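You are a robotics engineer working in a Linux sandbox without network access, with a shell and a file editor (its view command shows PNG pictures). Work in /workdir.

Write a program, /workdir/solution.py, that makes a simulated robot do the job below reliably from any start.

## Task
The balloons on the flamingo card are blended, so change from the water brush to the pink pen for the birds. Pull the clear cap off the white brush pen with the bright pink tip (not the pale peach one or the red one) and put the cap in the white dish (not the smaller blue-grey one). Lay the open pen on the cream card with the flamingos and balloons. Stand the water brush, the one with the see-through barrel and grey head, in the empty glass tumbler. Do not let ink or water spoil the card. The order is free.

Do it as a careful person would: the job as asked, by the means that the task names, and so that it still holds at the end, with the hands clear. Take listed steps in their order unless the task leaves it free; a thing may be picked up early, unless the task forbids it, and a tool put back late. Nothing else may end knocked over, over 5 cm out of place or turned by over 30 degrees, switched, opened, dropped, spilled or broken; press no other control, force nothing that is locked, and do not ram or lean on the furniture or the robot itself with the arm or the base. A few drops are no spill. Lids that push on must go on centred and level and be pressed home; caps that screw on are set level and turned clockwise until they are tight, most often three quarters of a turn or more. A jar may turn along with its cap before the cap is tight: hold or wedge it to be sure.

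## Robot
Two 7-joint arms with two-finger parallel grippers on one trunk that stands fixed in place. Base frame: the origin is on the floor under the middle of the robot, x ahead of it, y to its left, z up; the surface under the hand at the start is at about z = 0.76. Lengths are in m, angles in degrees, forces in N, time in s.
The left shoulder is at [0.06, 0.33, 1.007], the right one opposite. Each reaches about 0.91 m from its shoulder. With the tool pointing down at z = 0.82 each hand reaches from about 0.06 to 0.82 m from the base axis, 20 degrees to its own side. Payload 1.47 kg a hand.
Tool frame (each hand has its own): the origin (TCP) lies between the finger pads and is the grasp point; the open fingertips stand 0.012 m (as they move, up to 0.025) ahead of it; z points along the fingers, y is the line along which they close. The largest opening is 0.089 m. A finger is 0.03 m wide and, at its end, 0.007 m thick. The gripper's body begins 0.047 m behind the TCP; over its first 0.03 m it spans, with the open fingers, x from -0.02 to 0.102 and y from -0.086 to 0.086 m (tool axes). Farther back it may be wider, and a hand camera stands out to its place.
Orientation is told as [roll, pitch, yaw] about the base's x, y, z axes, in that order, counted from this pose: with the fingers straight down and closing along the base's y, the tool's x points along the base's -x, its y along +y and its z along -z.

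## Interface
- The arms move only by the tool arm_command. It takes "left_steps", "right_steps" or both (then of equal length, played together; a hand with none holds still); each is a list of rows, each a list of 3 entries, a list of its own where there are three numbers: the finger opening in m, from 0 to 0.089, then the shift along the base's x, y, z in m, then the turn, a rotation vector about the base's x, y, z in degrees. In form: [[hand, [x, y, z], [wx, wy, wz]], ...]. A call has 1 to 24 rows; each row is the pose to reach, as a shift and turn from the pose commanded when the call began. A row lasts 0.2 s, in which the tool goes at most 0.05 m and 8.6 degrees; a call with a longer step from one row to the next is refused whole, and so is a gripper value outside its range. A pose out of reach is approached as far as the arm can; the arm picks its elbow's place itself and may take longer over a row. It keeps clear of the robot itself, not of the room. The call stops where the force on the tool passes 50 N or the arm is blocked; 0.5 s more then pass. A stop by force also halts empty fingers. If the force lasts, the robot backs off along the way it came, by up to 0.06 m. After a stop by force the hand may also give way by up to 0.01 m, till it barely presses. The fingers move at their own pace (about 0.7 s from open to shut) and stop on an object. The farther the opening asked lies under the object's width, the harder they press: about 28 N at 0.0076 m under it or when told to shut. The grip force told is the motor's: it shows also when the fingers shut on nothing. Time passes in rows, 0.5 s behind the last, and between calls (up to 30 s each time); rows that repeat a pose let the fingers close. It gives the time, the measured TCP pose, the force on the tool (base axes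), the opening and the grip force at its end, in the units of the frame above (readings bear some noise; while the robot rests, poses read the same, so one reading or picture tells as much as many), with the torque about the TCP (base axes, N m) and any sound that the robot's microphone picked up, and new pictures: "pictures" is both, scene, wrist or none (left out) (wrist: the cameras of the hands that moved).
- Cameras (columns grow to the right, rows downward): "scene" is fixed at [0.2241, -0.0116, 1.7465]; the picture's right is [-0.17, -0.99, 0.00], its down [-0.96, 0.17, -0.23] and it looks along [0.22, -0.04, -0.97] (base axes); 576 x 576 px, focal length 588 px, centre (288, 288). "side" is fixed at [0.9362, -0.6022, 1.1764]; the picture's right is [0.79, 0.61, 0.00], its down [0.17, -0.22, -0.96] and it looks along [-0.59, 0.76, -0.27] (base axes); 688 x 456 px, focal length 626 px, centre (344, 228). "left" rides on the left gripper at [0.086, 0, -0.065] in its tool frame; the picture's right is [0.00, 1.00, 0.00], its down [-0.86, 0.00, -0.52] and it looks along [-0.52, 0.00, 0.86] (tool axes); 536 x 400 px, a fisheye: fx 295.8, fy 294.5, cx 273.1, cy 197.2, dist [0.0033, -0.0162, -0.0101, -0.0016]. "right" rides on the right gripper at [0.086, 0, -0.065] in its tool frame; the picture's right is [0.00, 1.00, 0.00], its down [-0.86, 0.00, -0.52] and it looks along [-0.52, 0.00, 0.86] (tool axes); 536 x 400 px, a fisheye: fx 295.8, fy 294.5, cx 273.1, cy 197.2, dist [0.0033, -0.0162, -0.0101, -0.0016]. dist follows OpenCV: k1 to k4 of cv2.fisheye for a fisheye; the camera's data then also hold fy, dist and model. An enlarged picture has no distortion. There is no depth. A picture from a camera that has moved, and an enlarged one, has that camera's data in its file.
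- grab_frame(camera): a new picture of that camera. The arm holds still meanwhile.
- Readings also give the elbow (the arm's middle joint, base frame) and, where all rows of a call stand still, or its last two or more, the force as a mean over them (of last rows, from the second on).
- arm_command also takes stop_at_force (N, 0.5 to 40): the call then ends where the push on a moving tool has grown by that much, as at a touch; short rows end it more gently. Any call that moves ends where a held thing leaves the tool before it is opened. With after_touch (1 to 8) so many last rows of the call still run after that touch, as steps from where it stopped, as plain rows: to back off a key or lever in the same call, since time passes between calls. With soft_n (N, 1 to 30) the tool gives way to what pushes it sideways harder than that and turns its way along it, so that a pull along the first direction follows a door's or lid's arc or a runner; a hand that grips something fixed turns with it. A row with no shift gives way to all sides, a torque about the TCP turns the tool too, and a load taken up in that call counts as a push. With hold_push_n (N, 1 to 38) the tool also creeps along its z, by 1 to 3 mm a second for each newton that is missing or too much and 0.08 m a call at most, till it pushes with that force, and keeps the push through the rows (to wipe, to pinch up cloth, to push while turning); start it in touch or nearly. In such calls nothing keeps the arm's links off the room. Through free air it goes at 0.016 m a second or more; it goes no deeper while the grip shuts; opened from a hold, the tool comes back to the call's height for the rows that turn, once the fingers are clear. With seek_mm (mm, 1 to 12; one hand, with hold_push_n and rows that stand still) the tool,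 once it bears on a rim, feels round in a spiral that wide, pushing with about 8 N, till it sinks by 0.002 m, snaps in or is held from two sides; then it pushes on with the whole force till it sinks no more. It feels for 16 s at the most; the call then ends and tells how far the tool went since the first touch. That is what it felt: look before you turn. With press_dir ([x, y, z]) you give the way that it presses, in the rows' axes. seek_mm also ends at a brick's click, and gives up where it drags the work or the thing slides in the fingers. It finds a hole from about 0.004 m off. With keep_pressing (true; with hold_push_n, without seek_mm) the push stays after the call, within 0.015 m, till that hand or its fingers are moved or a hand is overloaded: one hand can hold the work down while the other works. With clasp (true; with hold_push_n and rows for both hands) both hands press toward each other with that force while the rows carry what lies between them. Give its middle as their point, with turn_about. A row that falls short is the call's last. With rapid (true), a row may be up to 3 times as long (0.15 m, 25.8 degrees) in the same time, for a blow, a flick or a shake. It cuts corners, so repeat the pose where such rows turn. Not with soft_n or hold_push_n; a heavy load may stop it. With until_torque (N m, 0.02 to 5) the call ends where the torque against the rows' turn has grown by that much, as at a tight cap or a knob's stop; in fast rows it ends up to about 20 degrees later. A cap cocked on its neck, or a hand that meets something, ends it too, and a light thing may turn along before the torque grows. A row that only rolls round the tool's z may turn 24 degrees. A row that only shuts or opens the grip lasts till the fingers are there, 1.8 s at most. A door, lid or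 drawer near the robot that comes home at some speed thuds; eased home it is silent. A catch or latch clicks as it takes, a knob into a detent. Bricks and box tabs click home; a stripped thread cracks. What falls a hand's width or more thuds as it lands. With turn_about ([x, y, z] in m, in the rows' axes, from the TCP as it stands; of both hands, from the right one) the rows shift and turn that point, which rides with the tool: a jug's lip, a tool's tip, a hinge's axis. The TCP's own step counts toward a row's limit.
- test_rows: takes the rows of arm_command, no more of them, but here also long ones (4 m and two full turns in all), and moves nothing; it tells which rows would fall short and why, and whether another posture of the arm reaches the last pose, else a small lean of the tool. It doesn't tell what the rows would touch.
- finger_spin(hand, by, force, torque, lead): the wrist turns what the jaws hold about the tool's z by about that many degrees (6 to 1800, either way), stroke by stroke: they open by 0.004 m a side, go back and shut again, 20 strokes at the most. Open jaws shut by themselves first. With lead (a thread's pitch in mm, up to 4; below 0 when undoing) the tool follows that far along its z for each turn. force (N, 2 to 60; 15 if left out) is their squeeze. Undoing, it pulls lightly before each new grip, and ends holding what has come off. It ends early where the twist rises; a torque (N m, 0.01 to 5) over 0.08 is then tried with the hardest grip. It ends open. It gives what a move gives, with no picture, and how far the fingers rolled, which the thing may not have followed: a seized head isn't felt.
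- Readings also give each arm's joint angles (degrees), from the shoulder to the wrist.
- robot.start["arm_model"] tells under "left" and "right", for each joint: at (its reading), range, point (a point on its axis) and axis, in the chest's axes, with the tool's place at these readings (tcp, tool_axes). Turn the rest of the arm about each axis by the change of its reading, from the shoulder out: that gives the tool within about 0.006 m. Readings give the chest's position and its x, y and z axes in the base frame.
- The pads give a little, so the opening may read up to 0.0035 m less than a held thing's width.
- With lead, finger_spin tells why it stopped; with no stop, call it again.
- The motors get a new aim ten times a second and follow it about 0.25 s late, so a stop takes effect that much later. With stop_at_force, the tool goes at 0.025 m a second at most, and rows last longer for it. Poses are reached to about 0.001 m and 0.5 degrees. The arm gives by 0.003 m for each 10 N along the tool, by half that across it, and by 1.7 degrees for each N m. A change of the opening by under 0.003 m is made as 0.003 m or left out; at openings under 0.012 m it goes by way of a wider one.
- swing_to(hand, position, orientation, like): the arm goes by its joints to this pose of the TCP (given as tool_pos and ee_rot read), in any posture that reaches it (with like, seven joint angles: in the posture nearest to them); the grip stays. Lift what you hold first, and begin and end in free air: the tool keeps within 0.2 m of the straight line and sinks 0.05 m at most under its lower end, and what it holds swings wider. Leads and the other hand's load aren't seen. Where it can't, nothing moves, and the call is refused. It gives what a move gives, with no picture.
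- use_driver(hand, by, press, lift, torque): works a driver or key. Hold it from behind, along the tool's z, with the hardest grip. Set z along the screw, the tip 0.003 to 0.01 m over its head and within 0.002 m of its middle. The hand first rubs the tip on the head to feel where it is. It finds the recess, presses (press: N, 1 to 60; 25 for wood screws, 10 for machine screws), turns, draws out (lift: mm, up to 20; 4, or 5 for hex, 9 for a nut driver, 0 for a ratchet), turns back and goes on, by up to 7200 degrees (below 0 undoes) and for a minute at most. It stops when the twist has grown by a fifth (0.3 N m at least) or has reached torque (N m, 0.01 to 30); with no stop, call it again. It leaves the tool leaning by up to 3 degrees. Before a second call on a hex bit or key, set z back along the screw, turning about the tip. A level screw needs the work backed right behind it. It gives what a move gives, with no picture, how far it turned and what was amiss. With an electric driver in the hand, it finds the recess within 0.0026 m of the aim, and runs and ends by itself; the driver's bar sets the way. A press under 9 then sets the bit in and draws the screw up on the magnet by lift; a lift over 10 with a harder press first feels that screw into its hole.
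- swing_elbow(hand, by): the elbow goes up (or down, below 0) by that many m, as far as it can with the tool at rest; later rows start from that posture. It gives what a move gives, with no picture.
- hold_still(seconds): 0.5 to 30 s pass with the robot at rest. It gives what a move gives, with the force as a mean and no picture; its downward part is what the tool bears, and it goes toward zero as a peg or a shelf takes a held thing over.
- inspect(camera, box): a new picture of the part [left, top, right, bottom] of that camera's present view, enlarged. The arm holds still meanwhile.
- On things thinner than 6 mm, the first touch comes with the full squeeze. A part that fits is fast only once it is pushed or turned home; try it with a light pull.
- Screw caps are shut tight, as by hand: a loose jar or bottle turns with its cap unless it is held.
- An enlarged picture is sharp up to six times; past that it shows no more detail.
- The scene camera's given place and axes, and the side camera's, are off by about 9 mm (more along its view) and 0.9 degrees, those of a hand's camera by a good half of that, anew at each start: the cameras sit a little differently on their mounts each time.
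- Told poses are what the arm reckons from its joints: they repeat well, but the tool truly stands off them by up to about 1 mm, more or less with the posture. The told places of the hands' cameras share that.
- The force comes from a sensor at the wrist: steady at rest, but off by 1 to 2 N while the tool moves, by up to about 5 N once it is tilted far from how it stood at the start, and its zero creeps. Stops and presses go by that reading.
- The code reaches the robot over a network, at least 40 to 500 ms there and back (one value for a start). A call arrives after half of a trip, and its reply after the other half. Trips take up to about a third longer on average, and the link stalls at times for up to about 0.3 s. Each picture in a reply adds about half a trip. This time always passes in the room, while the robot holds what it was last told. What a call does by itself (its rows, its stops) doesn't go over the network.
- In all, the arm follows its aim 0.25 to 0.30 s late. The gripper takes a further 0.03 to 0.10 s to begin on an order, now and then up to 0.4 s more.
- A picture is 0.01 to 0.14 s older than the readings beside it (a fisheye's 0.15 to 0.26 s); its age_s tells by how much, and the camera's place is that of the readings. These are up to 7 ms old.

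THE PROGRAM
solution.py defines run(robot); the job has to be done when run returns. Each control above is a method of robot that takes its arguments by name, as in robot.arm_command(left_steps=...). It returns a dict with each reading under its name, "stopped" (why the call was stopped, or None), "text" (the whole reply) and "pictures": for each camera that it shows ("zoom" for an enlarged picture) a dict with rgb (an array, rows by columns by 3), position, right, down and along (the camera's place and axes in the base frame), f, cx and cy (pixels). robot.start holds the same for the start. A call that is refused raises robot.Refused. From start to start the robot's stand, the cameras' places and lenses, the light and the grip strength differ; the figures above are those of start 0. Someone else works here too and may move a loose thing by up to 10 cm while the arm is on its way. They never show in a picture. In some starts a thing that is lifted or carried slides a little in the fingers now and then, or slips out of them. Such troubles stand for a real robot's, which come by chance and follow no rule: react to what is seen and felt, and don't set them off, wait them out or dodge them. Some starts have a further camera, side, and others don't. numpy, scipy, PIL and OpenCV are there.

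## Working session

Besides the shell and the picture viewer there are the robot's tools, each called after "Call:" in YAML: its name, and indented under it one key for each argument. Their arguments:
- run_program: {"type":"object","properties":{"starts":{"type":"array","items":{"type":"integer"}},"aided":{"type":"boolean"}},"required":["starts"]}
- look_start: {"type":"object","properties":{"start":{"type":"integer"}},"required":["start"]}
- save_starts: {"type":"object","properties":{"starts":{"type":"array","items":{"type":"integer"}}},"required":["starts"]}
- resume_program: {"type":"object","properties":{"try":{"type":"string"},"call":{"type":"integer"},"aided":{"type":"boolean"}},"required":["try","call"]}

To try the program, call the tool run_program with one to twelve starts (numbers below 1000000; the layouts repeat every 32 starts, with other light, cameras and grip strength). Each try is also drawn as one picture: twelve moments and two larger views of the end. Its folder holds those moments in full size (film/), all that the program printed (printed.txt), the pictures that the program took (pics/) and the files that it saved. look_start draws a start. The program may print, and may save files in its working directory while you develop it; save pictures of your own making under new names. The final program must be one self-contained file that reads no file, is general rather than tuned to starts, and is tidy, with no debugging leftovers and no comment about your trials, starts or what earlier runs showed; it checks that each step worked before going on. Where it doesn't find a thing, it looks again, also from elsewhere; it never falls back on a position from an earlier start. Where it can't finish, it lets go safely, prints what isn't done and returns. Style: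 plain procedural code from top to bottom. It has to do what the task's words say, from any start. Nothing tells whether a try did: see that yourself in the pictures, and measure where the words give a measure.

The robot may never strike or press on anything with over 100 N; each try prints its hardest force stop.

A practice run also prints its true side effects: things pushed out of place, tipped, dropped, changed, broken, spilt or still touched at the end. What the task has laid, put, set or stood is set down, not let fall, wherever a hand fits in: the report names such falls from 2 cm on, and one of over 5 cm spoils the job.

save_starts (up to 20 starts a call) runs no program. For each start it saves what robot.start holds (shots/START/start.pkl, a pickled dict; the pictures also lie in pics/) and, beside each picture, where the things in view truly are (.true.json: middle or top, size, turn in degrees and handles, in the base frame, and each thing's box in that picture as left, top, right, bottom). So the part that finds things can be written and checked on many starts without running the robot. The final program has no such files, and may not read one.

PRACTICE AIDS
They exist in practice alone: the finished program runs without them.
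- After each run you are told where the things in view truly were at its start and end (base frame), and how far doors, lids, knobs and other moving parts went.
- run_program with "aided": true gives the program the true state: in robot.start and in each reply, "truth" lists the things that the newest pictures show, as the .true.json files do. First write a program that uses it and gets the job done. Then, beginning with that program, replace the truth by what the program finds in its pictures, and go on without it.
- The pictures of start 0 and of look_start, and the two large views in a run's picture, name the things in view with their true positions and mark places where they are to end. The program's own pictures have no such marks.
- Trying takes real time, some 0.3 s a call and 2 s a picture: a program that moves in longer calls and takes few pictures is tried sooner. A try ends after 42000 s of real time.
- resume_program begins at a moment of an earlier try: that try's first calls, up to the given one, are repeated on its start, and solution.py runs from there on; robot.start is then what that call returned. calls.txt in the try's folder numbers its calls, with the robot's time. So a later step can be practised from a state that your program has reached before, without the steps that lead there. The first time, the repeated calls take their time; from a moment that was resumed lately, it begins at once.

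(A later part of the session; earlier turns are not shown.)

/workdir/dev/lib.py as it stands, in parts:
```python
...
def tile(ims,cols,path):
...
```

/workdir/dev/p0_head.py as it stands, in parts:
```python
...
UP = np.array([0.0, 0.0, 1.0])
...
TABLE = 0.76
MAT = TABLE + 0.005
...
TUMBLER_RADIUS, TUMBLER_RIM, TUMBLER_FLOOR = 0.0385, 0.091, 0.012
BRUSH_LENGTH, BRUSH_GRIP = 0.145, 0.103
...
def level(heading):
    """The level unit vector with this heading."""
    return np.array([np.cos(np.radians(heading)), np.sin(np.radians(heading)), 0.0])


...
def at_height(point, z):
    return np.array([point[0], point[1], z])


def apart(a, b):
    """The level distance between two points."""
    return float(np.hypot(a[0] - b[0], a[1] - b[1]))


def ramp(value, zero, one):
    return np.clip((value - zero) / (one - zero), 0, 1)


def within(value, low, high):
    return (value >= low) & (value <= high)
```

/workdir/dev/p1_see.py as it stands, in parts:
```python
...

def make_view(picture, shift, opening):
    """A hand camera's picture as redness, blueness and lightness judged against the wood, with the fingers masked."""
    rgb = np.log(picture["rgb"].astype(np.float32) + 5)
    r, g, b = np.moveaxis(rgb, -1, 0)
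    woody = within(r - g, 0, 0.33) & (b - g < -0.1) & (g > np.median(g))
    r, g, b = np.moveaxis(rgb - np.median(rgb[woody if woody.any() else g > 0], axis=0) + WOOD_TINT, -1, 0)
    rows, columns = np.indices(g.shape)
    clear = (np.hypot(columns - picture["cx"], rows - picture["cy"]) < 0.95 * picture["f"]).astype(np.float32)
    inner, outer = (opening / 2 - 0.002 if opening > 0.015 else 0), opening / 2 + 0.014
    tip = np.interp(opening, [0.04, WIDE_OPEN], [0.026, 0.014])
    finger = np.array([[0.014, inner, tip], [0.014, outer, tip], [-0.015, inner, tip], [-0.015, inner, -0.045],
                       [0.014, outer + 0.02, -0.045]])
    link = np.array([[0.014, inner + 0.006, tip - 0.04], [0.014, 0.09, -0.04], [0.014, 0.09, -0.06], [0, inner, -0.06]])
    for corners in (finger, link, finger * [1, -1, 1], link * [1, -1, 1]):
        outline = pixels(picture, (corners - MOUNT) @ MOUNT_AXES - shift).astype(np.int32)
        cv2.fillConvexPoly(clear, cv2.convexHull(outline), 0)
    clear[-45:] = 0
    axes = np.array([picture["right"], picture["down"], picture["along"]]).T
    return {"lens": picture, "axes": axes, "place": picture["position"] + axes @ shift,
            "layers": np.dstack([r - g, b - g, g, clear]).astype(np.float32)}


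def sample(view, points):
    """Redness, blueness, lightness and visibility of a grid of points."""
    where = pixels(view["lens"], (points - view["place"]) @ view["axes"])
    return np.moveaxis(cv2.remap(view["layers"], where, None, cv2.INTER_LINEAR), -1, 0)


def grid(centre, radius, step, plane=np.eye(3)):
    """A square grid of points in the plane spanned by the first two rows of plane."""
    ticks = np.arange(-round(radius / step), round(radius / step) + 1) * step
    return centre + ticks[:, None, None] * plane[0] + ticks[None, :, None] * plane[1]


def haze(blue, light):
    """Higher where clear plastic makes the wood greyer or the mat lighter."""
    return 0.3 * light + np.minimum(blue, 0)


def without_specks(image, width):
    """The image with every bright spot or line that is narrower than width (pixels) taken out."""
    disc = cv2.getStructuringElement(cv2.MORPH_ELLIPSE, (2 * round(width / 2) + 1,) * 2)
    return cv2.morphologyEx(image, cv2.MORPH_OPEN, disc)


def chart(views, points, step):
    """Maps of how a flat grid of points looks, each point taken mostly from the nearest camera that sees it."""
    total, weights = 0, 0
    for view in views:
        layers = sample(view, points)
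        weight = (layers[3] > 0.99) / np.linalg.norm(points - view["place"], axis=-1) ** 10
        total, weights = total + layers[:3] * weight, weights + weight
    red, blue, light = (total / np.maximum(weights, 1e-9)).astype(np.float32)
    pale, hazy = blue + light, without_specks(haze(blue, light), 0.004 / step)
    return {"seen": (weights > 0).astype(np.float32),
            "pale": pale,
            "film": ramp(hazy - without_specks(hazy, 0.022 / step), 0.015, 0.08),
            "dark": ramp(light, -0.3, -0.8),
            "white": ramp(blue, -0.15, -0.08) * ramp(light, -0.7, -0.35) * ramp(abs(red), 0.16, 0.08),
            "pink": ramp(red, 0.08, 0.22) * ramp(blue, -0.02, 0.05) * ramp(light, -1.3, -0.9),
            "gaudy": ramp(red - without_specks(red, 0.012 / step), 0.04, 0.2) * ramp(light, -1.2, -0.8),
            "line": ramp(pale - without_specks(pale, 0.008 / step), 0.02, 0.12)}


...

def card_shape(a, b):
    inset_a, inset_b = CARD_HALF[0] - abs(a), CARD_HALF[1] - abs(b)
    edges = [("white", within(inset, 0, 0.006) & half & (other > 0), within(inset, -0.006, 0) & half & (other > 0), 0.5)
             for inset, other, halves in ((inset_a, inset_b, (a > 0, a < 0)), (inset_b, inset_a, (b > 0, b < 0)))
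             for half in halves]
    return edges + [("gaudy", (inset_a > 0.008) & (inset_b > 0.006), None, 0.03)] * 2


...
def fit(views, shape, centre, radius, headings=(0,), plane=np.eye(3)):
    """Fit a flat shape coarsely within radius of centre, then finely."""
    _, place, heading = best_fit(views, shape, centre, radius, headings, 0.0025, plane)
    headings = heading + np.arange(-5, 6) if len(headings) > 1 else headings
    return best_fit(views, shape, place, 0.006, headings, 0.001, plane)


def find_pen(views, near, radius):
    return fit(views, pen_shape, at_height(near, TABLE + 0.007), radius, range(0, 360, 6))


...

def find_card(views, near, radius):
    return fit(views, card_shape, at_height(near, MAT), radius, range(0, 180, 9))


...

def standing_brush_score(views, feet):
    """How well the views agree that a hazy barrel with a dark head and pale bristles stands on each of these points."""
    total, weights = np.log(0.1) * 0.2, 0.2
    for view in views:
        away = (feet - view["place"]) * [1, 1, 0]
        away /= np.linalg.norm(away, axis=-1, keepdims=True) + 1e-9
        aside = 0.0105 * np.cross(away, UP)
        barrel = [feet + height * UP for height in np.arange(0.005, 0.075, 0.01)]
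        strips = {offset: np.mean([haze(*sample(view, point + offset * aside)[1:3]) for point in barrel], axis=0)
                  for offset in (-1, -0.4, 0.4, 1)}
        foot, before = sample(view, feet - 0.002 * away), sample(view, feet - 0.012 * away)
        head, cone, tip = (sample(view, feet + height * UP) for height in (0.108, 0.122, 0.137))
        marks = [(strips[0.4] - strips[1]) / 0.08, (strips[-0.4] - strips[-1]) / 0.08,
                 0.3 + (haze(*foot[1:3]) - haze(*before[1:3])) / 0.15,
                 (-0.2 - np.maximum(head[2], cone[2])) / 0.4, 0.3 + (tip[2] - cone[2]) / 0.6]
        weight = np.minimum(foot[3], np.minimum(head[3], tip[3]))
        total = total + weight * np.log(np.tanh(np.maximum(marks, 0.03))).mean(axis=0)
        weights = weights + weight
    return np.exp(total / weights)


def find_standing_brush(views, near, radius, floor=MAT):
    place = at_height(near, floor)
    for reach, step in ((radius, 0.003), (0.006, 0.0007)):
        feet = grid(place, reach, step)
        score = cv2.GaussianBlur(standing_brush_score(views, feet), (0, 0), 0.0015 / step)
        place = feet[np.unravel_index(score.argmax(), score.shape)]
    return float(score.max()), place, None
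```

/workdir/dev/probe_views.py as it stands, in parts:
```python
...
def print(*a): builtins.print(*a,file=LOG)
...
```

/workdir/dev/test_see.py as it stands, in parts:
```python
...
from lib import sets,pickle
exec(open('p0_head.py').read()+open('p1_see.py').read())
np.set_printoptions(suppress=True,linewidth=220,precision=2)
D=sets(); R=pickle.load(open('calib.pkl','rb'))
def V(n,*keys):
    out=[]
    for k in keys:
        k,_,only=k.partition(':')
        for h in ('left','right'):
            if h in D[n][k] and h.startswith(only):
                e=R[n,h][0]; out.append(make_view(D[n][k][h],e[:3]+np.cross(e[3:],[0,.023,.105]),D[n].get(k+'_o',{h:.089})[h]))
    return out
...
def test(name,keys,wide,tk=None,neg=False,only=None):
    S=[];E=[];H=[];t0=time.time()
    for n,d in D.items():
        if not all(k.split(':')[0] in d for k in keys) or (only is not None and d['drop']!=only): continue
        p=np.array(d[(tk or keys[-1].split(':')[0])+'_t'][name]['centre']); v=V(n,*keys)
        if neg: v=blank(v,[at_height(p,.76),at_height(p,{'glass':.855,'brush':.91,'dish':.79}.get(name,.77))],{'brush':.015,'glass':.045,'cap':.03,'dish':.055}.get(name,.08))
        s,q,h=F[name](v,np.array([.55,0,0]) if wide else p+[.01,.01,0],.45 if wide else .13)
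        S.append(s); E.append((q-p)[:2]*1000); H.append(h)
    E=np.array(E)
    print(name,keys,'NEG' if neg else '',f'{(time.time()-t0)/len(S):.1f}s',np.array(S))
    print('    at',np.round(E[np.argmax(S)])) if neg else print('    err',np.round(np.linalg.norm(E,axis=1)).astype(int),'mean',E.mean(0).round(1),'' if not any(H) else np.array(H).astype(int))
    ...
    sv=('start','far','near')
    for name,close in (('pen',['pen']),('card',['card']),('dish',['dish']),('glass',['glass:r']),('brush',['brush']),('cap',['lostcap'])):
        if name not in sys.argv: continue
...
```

```bash
cd /workdir/dev && python3 - <<'E'
s=open('p1_see.py').read()
a=s.index('def standing_brush_score'); b=s.index('def find_standing_brush')
s=s[:a]+'''def standing_brush_score(views, feet):
    """How well the views agree that a hazy barrel with a dark head and pale bristles stands on each of these points."""
    total, weights = np.log(0.1) * 0.05, 0.05
    for view in views:
        away = (feet - view["place"]) * [1, 1, 0]
        away /= np.linalg.norm(away, axis=-1, keepdims=True) + 1e-9
        aside = np.cross(away, UP)
        strips = [np.mean([sample(view, feet + offset * aside + height * UP) for height in np.arange(0.005, 0.075, 0.01)],
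                          axis=0) for offset in (-0.0105, -0.004, 0.004, 0.0105)]
        foot, before = sample(view, feet - 0.002 * away), sample(view, feet - 0.011 * away)
        head, cone, root, tip = (sample(view, feet + height * UP) for height in (0.112, 0.126, 0.133, 0.137))
        hazes = [haze(layers[1], layers[2]) for layers in strips + [foot, before]]
        marks = [(hazes[1] - hazes[0]) / 0.11, (hazes[2] - hazes[3]) / 0.11, 0.3 + (hazes[4] - hazes[5]) / 0.2,
                 (0.1 - (strips[1][2] + strips[2][2]) / 2) / 0.25, (-0.2 - head[2]) / 0.5,
                 0.3 + (tip[2] - head[2]) / 0.8, 0.6 + (root[2] - cone[2]) / 0.8]
        weight = np.minimum(foot[3], np.minimum(head[3], tip[3]))
        total = total + weight * np.log(np.tanh(np.maximum(marks, 0.03))).mean(axis=0)
        weights = weights + weight
    return np.exp(total / weights)


'''+s[b:]
open('p1_see.py','w').write(s)
E
cat > t8.py <<'E'
from test_see import *
from lib import tile
ims=[]
for n,ks in ((38,('start','far','near')),(33,('far2','near2'))):
    m=chart(V(n,*ks),grid(np.array([.6,0,.767]),.45,.0025)[50:-50],.0025)
    ims+=[m['pale']*120+200,m['white']*255,m['film']*255,m['gaudy']*255]
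tile(ims,4,'a.png')
E
python3 t8.py; python3 test_see.py brush
```

```text
brush ('start', 'far', 'near')  1.3s [0.86 0.81 0.74 0.82 0.79 0.84 0.7  0.7  0.84 0.82 0.63 0.79]
    err [  1   2   1   2   5   1 247   1   3   1 243   1] mean [17.1 37.1] 
brush ('start', 'far', 'near') NEG 1.3s [0.58 0.73 0.58 0.57 0.68 0.75 0.7  0.57 0.6  0.73 0.63 0.61]
    at [ 82. 230.]
brush ['brush']  0.1s [0.82 0.78 0.77 0.8  0.76 0.82 0.74 0.79 0.84 0.7  0.66 0.82]
    err [ 1  2  0  3  2  1  2  2  1  0 82  2] mean [ 6.3 -4.9] 
brush ['brush'] NEG 0.1s [0.55 0.5  0.54 0.47 0.57 0.51 0.37 0.48 0.53 0.52 0.5  0.5 ]
    at [40. 26.]
```

View /workdir/view/a.png

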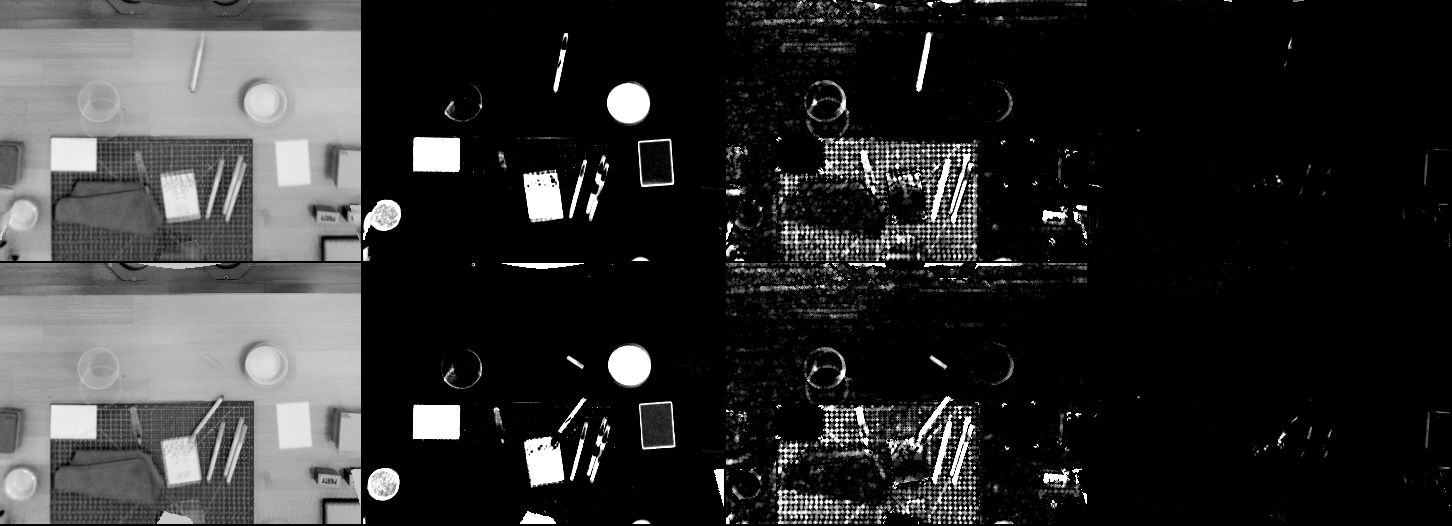

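```bash
cd /workdir/dev && cat > t7.py <<'E'
from test_see import *
src=open('p1_see.py').read(); src=src[src.index('def standing_brush_score'):src.index('def find_standing')]
exec(src.replace("        weights = weights + weight","        weights = weights + weight; M.append((np.array(marks),weight))"))
ks=('start:l','start:r','far:l','far:r','near:l','near:r','brush:r')
for n in (37,41):
    d=D[n]; p=at_height(d['truth']['brush']['centre'],.765)
    q=find_standing_brush(V(n,*ks[:6]),np.array([.55,0,0]),.45)[1]
    for w in (p,q):
        for k in ks:
            M=[]; s=standing_brush_score(V(n,k),w[None,None])
            if M[0][1]>.1: print(n,w,k,M[0][0].ravel(),s.ravel())
E
python3 t7.py
```

```text
37 [ 0.61 -0.06  0.77] start:r [1.47 1.67 0.37 2.57 1.88 1.06 1.39] [0.72]
37 [ 0.61 -0.06  0.77] far:l [1.73 1.58 1.41 2.7  1.88 1.51 1.49] [0.83]
37 [ 0.61 -0.06  0.77] far:r [1.   1.29 1.1  1.98 1.7  1.32 1.48] [0.78]
37 [ 0.61 -0.06  0.77] near:l [2.   1.5  0.57 2.99 1.66 1.21 0.75] [0.73]
37 [ 0.61 -0.06  0.77] brush:r [2.01 1.77 1.17 1.67 1.57 1.5  2.25] [0.83]
37 [0.73 0.16 0.77] start:l [0.51 1.42 1.25 3.   2.   1.7  2.04] [0.76]
37 [0.73 0.16 0.77] far:l [0.68 1.11 1.46 2.4  1.81 0.69 0.43] [0.65]
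37 [0.73 0.16 0.77] brush:r [ 0.02 -0.75 -0.64  2.02 -0.37 -0.05  0.16] [0.06]
41 [ 0.67 -0.06  0.77] start:r [1.64 1.81 0.92 2.54 1.93 1.58 1.93] [0.82]
41 [ 0.67 -0.06  0.77] far:l [ 1.3   0.49  1.01  3.17  1.76 -0.21  0.76] [0.44]
41 [ 0.67 -0.06  0.77] far:r [1.26 0.93 0.62 1.96 1.96 1.8  2.15] [0.76]
41 [ 0.67 -0.06  0.77] near:l [0.94 0.09 0.22 4.01 1.63 0.01 0.76] [0.29]
41 [ 0.67 -0.06  0.77] brush:r [1.45 1.44 1.08 1.81 1.81 1.8  2.43] [0.82]
41 [0.74 0.17 0.77] start:l [0.62 0.5  1.41 1.99 1.84 0.44 0.61] [0.59]
41 [0.74 0.17 0.77] far:l [0.84 1.5  1.85 1.58 2.17 0.71 0.75] [0.72]
```

```bash
cd /workdir/dev && python3 - <<'E'
s=open('p1_see.py').read()
a=s.index('def standing_brush_score')
s=s[:a]+'''def brush_evidence(view, feet, axis):
    """For each foot point: how much the view shows a hazy barrel with a dark head and pale bristles rising from it
    along axis (a log score), and whether it can see that place."""
    aside = np.cross(feet - view["place"], axis)
    aside /= np.linalg.norm(aside, axis=-1, keepdims=True) + 1e-9
    away = np.cross(axis, aside)
    strips = [np.mean([sample(view, feet + offset * aside + rise * axis) for rise in np.arange(0.005, 0.075, 0.01)], 0)
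              for offset in (-0.0105, -0.004, 0.004, 0.0105)]
    foot, before = sample(view, feet - 0.002 * away), sample(view, feet - 0.011 * away)
    head, cone, root, tip = (sample(view, feet + rise * axis) for rise in (0.112, 0.126, 0.133, 0.137))
    hazes = [haze(layers[1], layers[2]) for layers in strips + [foot, before]]
    marks = [(hazes[1] - hazes[0]) / 0.11, (hazes[2] - hazes[3]) / 0.11, 0.3 + (hazes[4] - hazes[5]) / 0.2,
             (0.1 - (strips[1][2] + strips[2][2]) / 2) / 0.25, (-0.2 - head[2]) / 0.5,
             0.3 + (tip[2] - head[2]) / 0.8, 0.6 + (root[2] - cone[2]) / 0.8]
    return np.log(np.tanh(np.maximum(marks, 0.03))).mean(axis=0), np.min([foot[3], head[3], tip[3]], axis=0)


def find_standing_brush(views, near, radius, floor=MAT, axis=UP):
    """The best foot point that the cameras of all the hands agree on; far views may be a few millimetres off."""
    place = at_height(near, floor)
    hands = {view["hand"] for view in views}
    for reach, step in ((radius, 0.003), (0.012, 0.001)):
        feet = grid(place, reach, step)
        score = 1.0
        for hand in hands:
            total, weights = 0.05 * np.log(0.3), 0.05
            for view in (view for view in views if view["hand"] == hand):
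                evidence, visible = brush_evidence(view, feet, axis)
                slack = 2 * max(round(0.02 * (view["place"][2] - floor - 0.2) / step), 0) + 1
                evidence = cv2.dilate(cv2.GaussianBlur(evidence, (0, 0), 0.001 / step), np.ones((slack, slack)))
                total, weights = total + visible * evidence, weights + visible
            score = score * np.exp(total / weights / len(hands))
        score = cv2.GaussianBlur(score, (0, 0), 0.001 / step)
        place = feet[np.unravel_index(score.argmax(), score.shape)]
    return float(score.max()), place, 0.0


def brush_in_tumbler_score(views, tumbler):
    """How well the views show the brush in the tumbler, upright or leaning on its rim."""
    floor = TABLE + TUMBLER_FLOOR
    scores = [find_standing_brush(views, tumbler, 0.021, floor)[0]]
    for heading in range(0, 360, 12):
        for slope in (0.25, 0.37, 0.5, 0.65):
            foot = tumbler + (TUMBLER_RADIUS - 0.008 - slope * (TUMBLER_RIM - TUMBLER_FLOOR)) * level(heading)
            axis = (UP + slope * level(heading)) / np.hypot(1, slope)
            scores.append(find_standing_brush(views, foot, 0.012, floor, axis)[0])
    return max(scores)


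'''
s=s.replace('def make_view(picture, shift, opening):','def make_view(hand, picture, shift, opening):').replace('return {"lens": picture,','return {"hand": hand, "lens": picture,')
s=s.replace('without_specks(haze(blue, light), 0.004 / step)','without_specks(haze(blue, light), 0.006 / step)')
s=s.replace('within(inset, 0, 0.006)','within(inset, 0, 0.009)').replace('within(inset, -0.006, 0)','within(inset, -0.009, 0)')
s=s.replace('0.012 / step), 0.04, 0.2)','0.016 / step), 0.03, 0.13)')
s=s.replace('''            "line":''','''            "shade": ramp(-without_specks(-pale, 0.02 / step) - pale, 0.01, 0.07),
            "line":''')
s=s.replace('''def card_shape''','''def cap_on_white_shape(a, b):
    halves = (within(a, -0.02, 0), within(a, 0, 0.02))
    return [("shade", half & (abs(b) < 0.007), half & within(side * b, 0.009, 0.014), 0.3)
            for side in (1, -1) for half in halves]


def lying_brush_shape(a, b):
    a, core = a + BRUSH_LENGTH / 2, abs(b) < 0.005
    halves = (within(a, 0.003, 0.04), within(a, 0.04, 0.08))
    flanks = [("film", half & core, half & within(side * b, 0.008, 0.014), 0.45) for side in (1, -1) for half in halves]
    foot = ("film", core & within(a, 0.001, 0.012), core & within(a, -0.014, -0.002), 0.45)
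    head = ("dark", (abs(b) < 0.003) & within(a, 0.095, 0.125), None, 0.5)
    tip = ("pale", (abs(b) < 0.0018) & within(a, 0.131, 0.14), (abs(b) < 0.0018) & within(a, 0.118, 0.13), 0.4)
    return flanks + [foot, head, tip]


def card_shape''')
s=s.replace('''def find_card(''','''def find_lying_brush(views, near, radius):
    return fit(views, lying_brush_shape, at_height(near, TABLE + 0.009), radius, range(0, 360, 6))


def find_card(''')
open('p1_see.py','w').write(s)
t=open('test_see.py').read()
t=t.replace('make_view(D[n][k][h]','make_view(h,D[n][k][h]').replace("('brush',['brush'])","('brush',['brush:r'])").replace("else .13)","else .03 if name=='brush' else .13)")
open('test_see.py','w').write(t)
E
cat > t9.py <<'E'
from test_see import *
def row(tag,f,key,drop=None):
    t0=time.time(); S=[f(V(n,*key),{k:np.array(v['centre']) for k,v in d[key[0].split(':')[0]+'_t'].items() if v},d) for n,d in D.items() if key[0].split(':')[0] in d and drop in (None,d['drop'])]
    print(tag,key,f'{(time.time()-t0)/len(S):.1f}s',np.array(S).T)
f=lambda v,t,d:brush_in_tumbler_score(v,t['glass'])
row('inglass',f,['inglass:r']); row('inglass',f,['far2','near2'],0); row('NEG',f,['far','near'])
f=lambda v,t,d:fit(v,cap_on_white_shape,at_height(t['dish'],.772),.02,range(0,180,10))[0]
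row('indish',f,['indish']); row('indish',f,['far2','near2'],0); row('NEG',f,['far','near']); row('NEG',f,['lostcap'])
def f(v,t,d): s,p,h=find_pen(v,t['card'],.04); return s,apart(p,t['pen'])*1000,h
row('oncard',f,['oncard']); row('oncard',f,['far2','near2'],0); row('NEG',lambda *a:f(*a)[0],['far','near'])
def f(v,t,d): s,p,h=find_pen(v,t['pen'],.06); return s,apart(p,t['pen'])*1000,h
row('onmat',f,['lostpen']); row('onmat',f,['far2','near2'],1)
def f(v,t,d):
    p,R=d['cap_p']['left']; a=level(-155); pl=np.array([a,np.cross(R[:,1],a)]); e=p+.0255*pl[1]*np.sign(-pl[1][2])+.015*a
    s,q,h=fit(v,pen_tip_shape,e,.03,range(-18,19,6),pl); ax=level(h)[:2]@pl
    return s,h,*((q+.056*ax-t['pen']-.056*a)@pl.T*1000)
row('inhand',f,['cap:r'])
E
(python3 t9.py > /tmp/a.txt 2>&1 &); python3 test_see.py brush card cap; sleep 45; cat /tmp/a.txt
```

```text
card ('start', 'far', 'near')  5.2s [0.95 0.93 0.92 0.92 0.93 0.95 0.93 0.84 0.95 0.94 0.94 0.94]
    err [2 2 0 0 5 1 2 3 2 2 7 3] mean [-1.  -0.2] [8 8 9 7 8 8 8 7 8 8 8 8]
card ('start', 'far', 'near') NEG 5.2s [0.47 0.49 0.49 0.51 0.45 0.42 0.48 0.52 0.46 0.49 0.5  0.42]
    at [-26. 110.]
card ['card']  1.6s [0.76 0.75 0.76 0.76 0.76 0.75 0.76 0.76 0.75]
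    err [1 1 0 0 0 0 0 0 0] mean [ 0.  -0.1] [8 9 8 9 8 8 8 7 8]
card ['card'] NEG 1.6s [0.46 0.46 0.48 0.46 0.45 0.47 0.46 0.46 0.45]
    at [-25. 118.]
brush ('start', 'far', 'near')  1.3s [0.9  0.88 0.89 0.9  0.87 0.91 0.9  0.88 0.91 0.88 0.86 0.91]
    err [1 3 1 1 3 1 3 2 1 1 2 0] mean [ 0.4 -0.4] 
brush ('start', 'far', 'near') NEG 1.4s [0.6  0.54 0.64 0.7  0.64 0.6  0.54 0.71 0.66 0.59 0.52 0.68]
    at [126. 175.]
brush ['brush:r']  0.0s [0.79 0.74 0.81 0.82 0.85 0.78 0.84 0.82 0.85 0.79 0.82 0.84]
    err [2 2 2 1 2 2 1 1 2 1 2 1] mean [ 1.  -0.5] 
brush ['brush:r'] NEG 0.0s [0.5  0.58 0.53 0.61 0.66 0.56 0.59 0.61 0.63 0.61 0.43 0.57]
    at [40. 26.]
cap ('far2', 'near2')  5.8s [0.94 0.96 0.9 ]
    err [2 3 2] mean [-0.3  0. ] [56 37 79]
cap ('far2', 'near2') NEG 5.7s [0.91 0.93 0.88 0.87 0.91 0.87 0.94 0.89 0.9  0.84 0.78 0.86]
    at [-190. -238.]
cap ['lostcap']  1.8s [0.95 0.97 0.96]
    err [2 2 2] mean [0.2 1. ] [58 37 79]
cap ['lostcap'] NEG 1.9s [0.88 0.8  0.48]
    at [109.  11.]
inglass ['inglass:r'] 0.7s [0.73 0.78 0.72 0.78 0.73 0.75 0.79 0.81 0.79]
inglass ['far2', 'near2'] 2.7s [0.48 0.44 0.48 0.69 0.45 0.48 0.48 0.46 0.48]
NEG ['far', 'near'] 2.7s [0.34 0.35 0.36 0.31 0.33 0.34 0.35 0.34 0.32 0.33 0.31 0.4 ]
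indish ['indish'] 0.9s [0.99 0.99 0.98 0.98 0.98 0.99 0.97 0.99 0.99]
indish ['far2', 'near2'] 1.0s [1.   1.   1.   0.99 0.99 1.   0.99 1.   1.  ]
NEG ['far', 'near'] 0.9s [0.81 0.42 0.73 0.85 0.23 0.34 0.4  0.66 0.89 0.08 0.5  0.77]
NEG ['lostcap'] 0.9s [0.67 0.44 0.31]
oncard ['oncard'] 2.1s [[ 0.96  0.94  0.96  0.96  0.95  0.96  0.96  0.96  0.96]
 [ 1.    2.5   1.    1.    1.41  1.8   0.5   0.    2.24]
 [ 9.    7.    6.    8.    7.    7.   10.    6.    8.  ]]
oncard ['far2', 'near2'] 2.1s [[ 0.82  0.68  0.89  0.84  0.71  0.83  0.72  0.88  0.63]
 [ 2.   22.59  3.16  9.6  18.79  3.81 17.67  2.69 15.98]
 [ 9.   27.    6.    8.   29.    7.   30.    6.   31.  ]]
NEG ['far', 'near'] 2.1s [0.58 0.48 0.56 0.48 0.55 0.54 0.6  0.45 0.52 0.47 0.62 0.55]
onmat ['lostpen'] 2.2s [[  0.97   0.97   0.97]
 [  2.5    4.27   2.5 ]
 [323.   321.   320.  ]]
onmat ['far2', 'near2'] 2.2s [[  0.96   0.95   0.97]
 [  3.64   0.     1.8 ]
 [323.   321.   321.  ]]
inhand ['cap:r'] 0.4s [[ 0.95  0.96  0.96  0.96  0.96  0.96  0.96  0.96  0.95  0.96  0.96  0.96]
 [ 2.   -6.   -6.   -6.    6.   -6.   -7.   -7.    2.   -6.   -8.   -7.  ]
 [ 2.62  1.79  1.92  0.37  1.07  1.05 -0.69  0.19  2.    0.41 -0.48  1.15]
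 [ 1.37 -1.07  1.23  1.47  2.01  1.12  2.95  0.59  0.1   3.07 -1.    0.49]]
```

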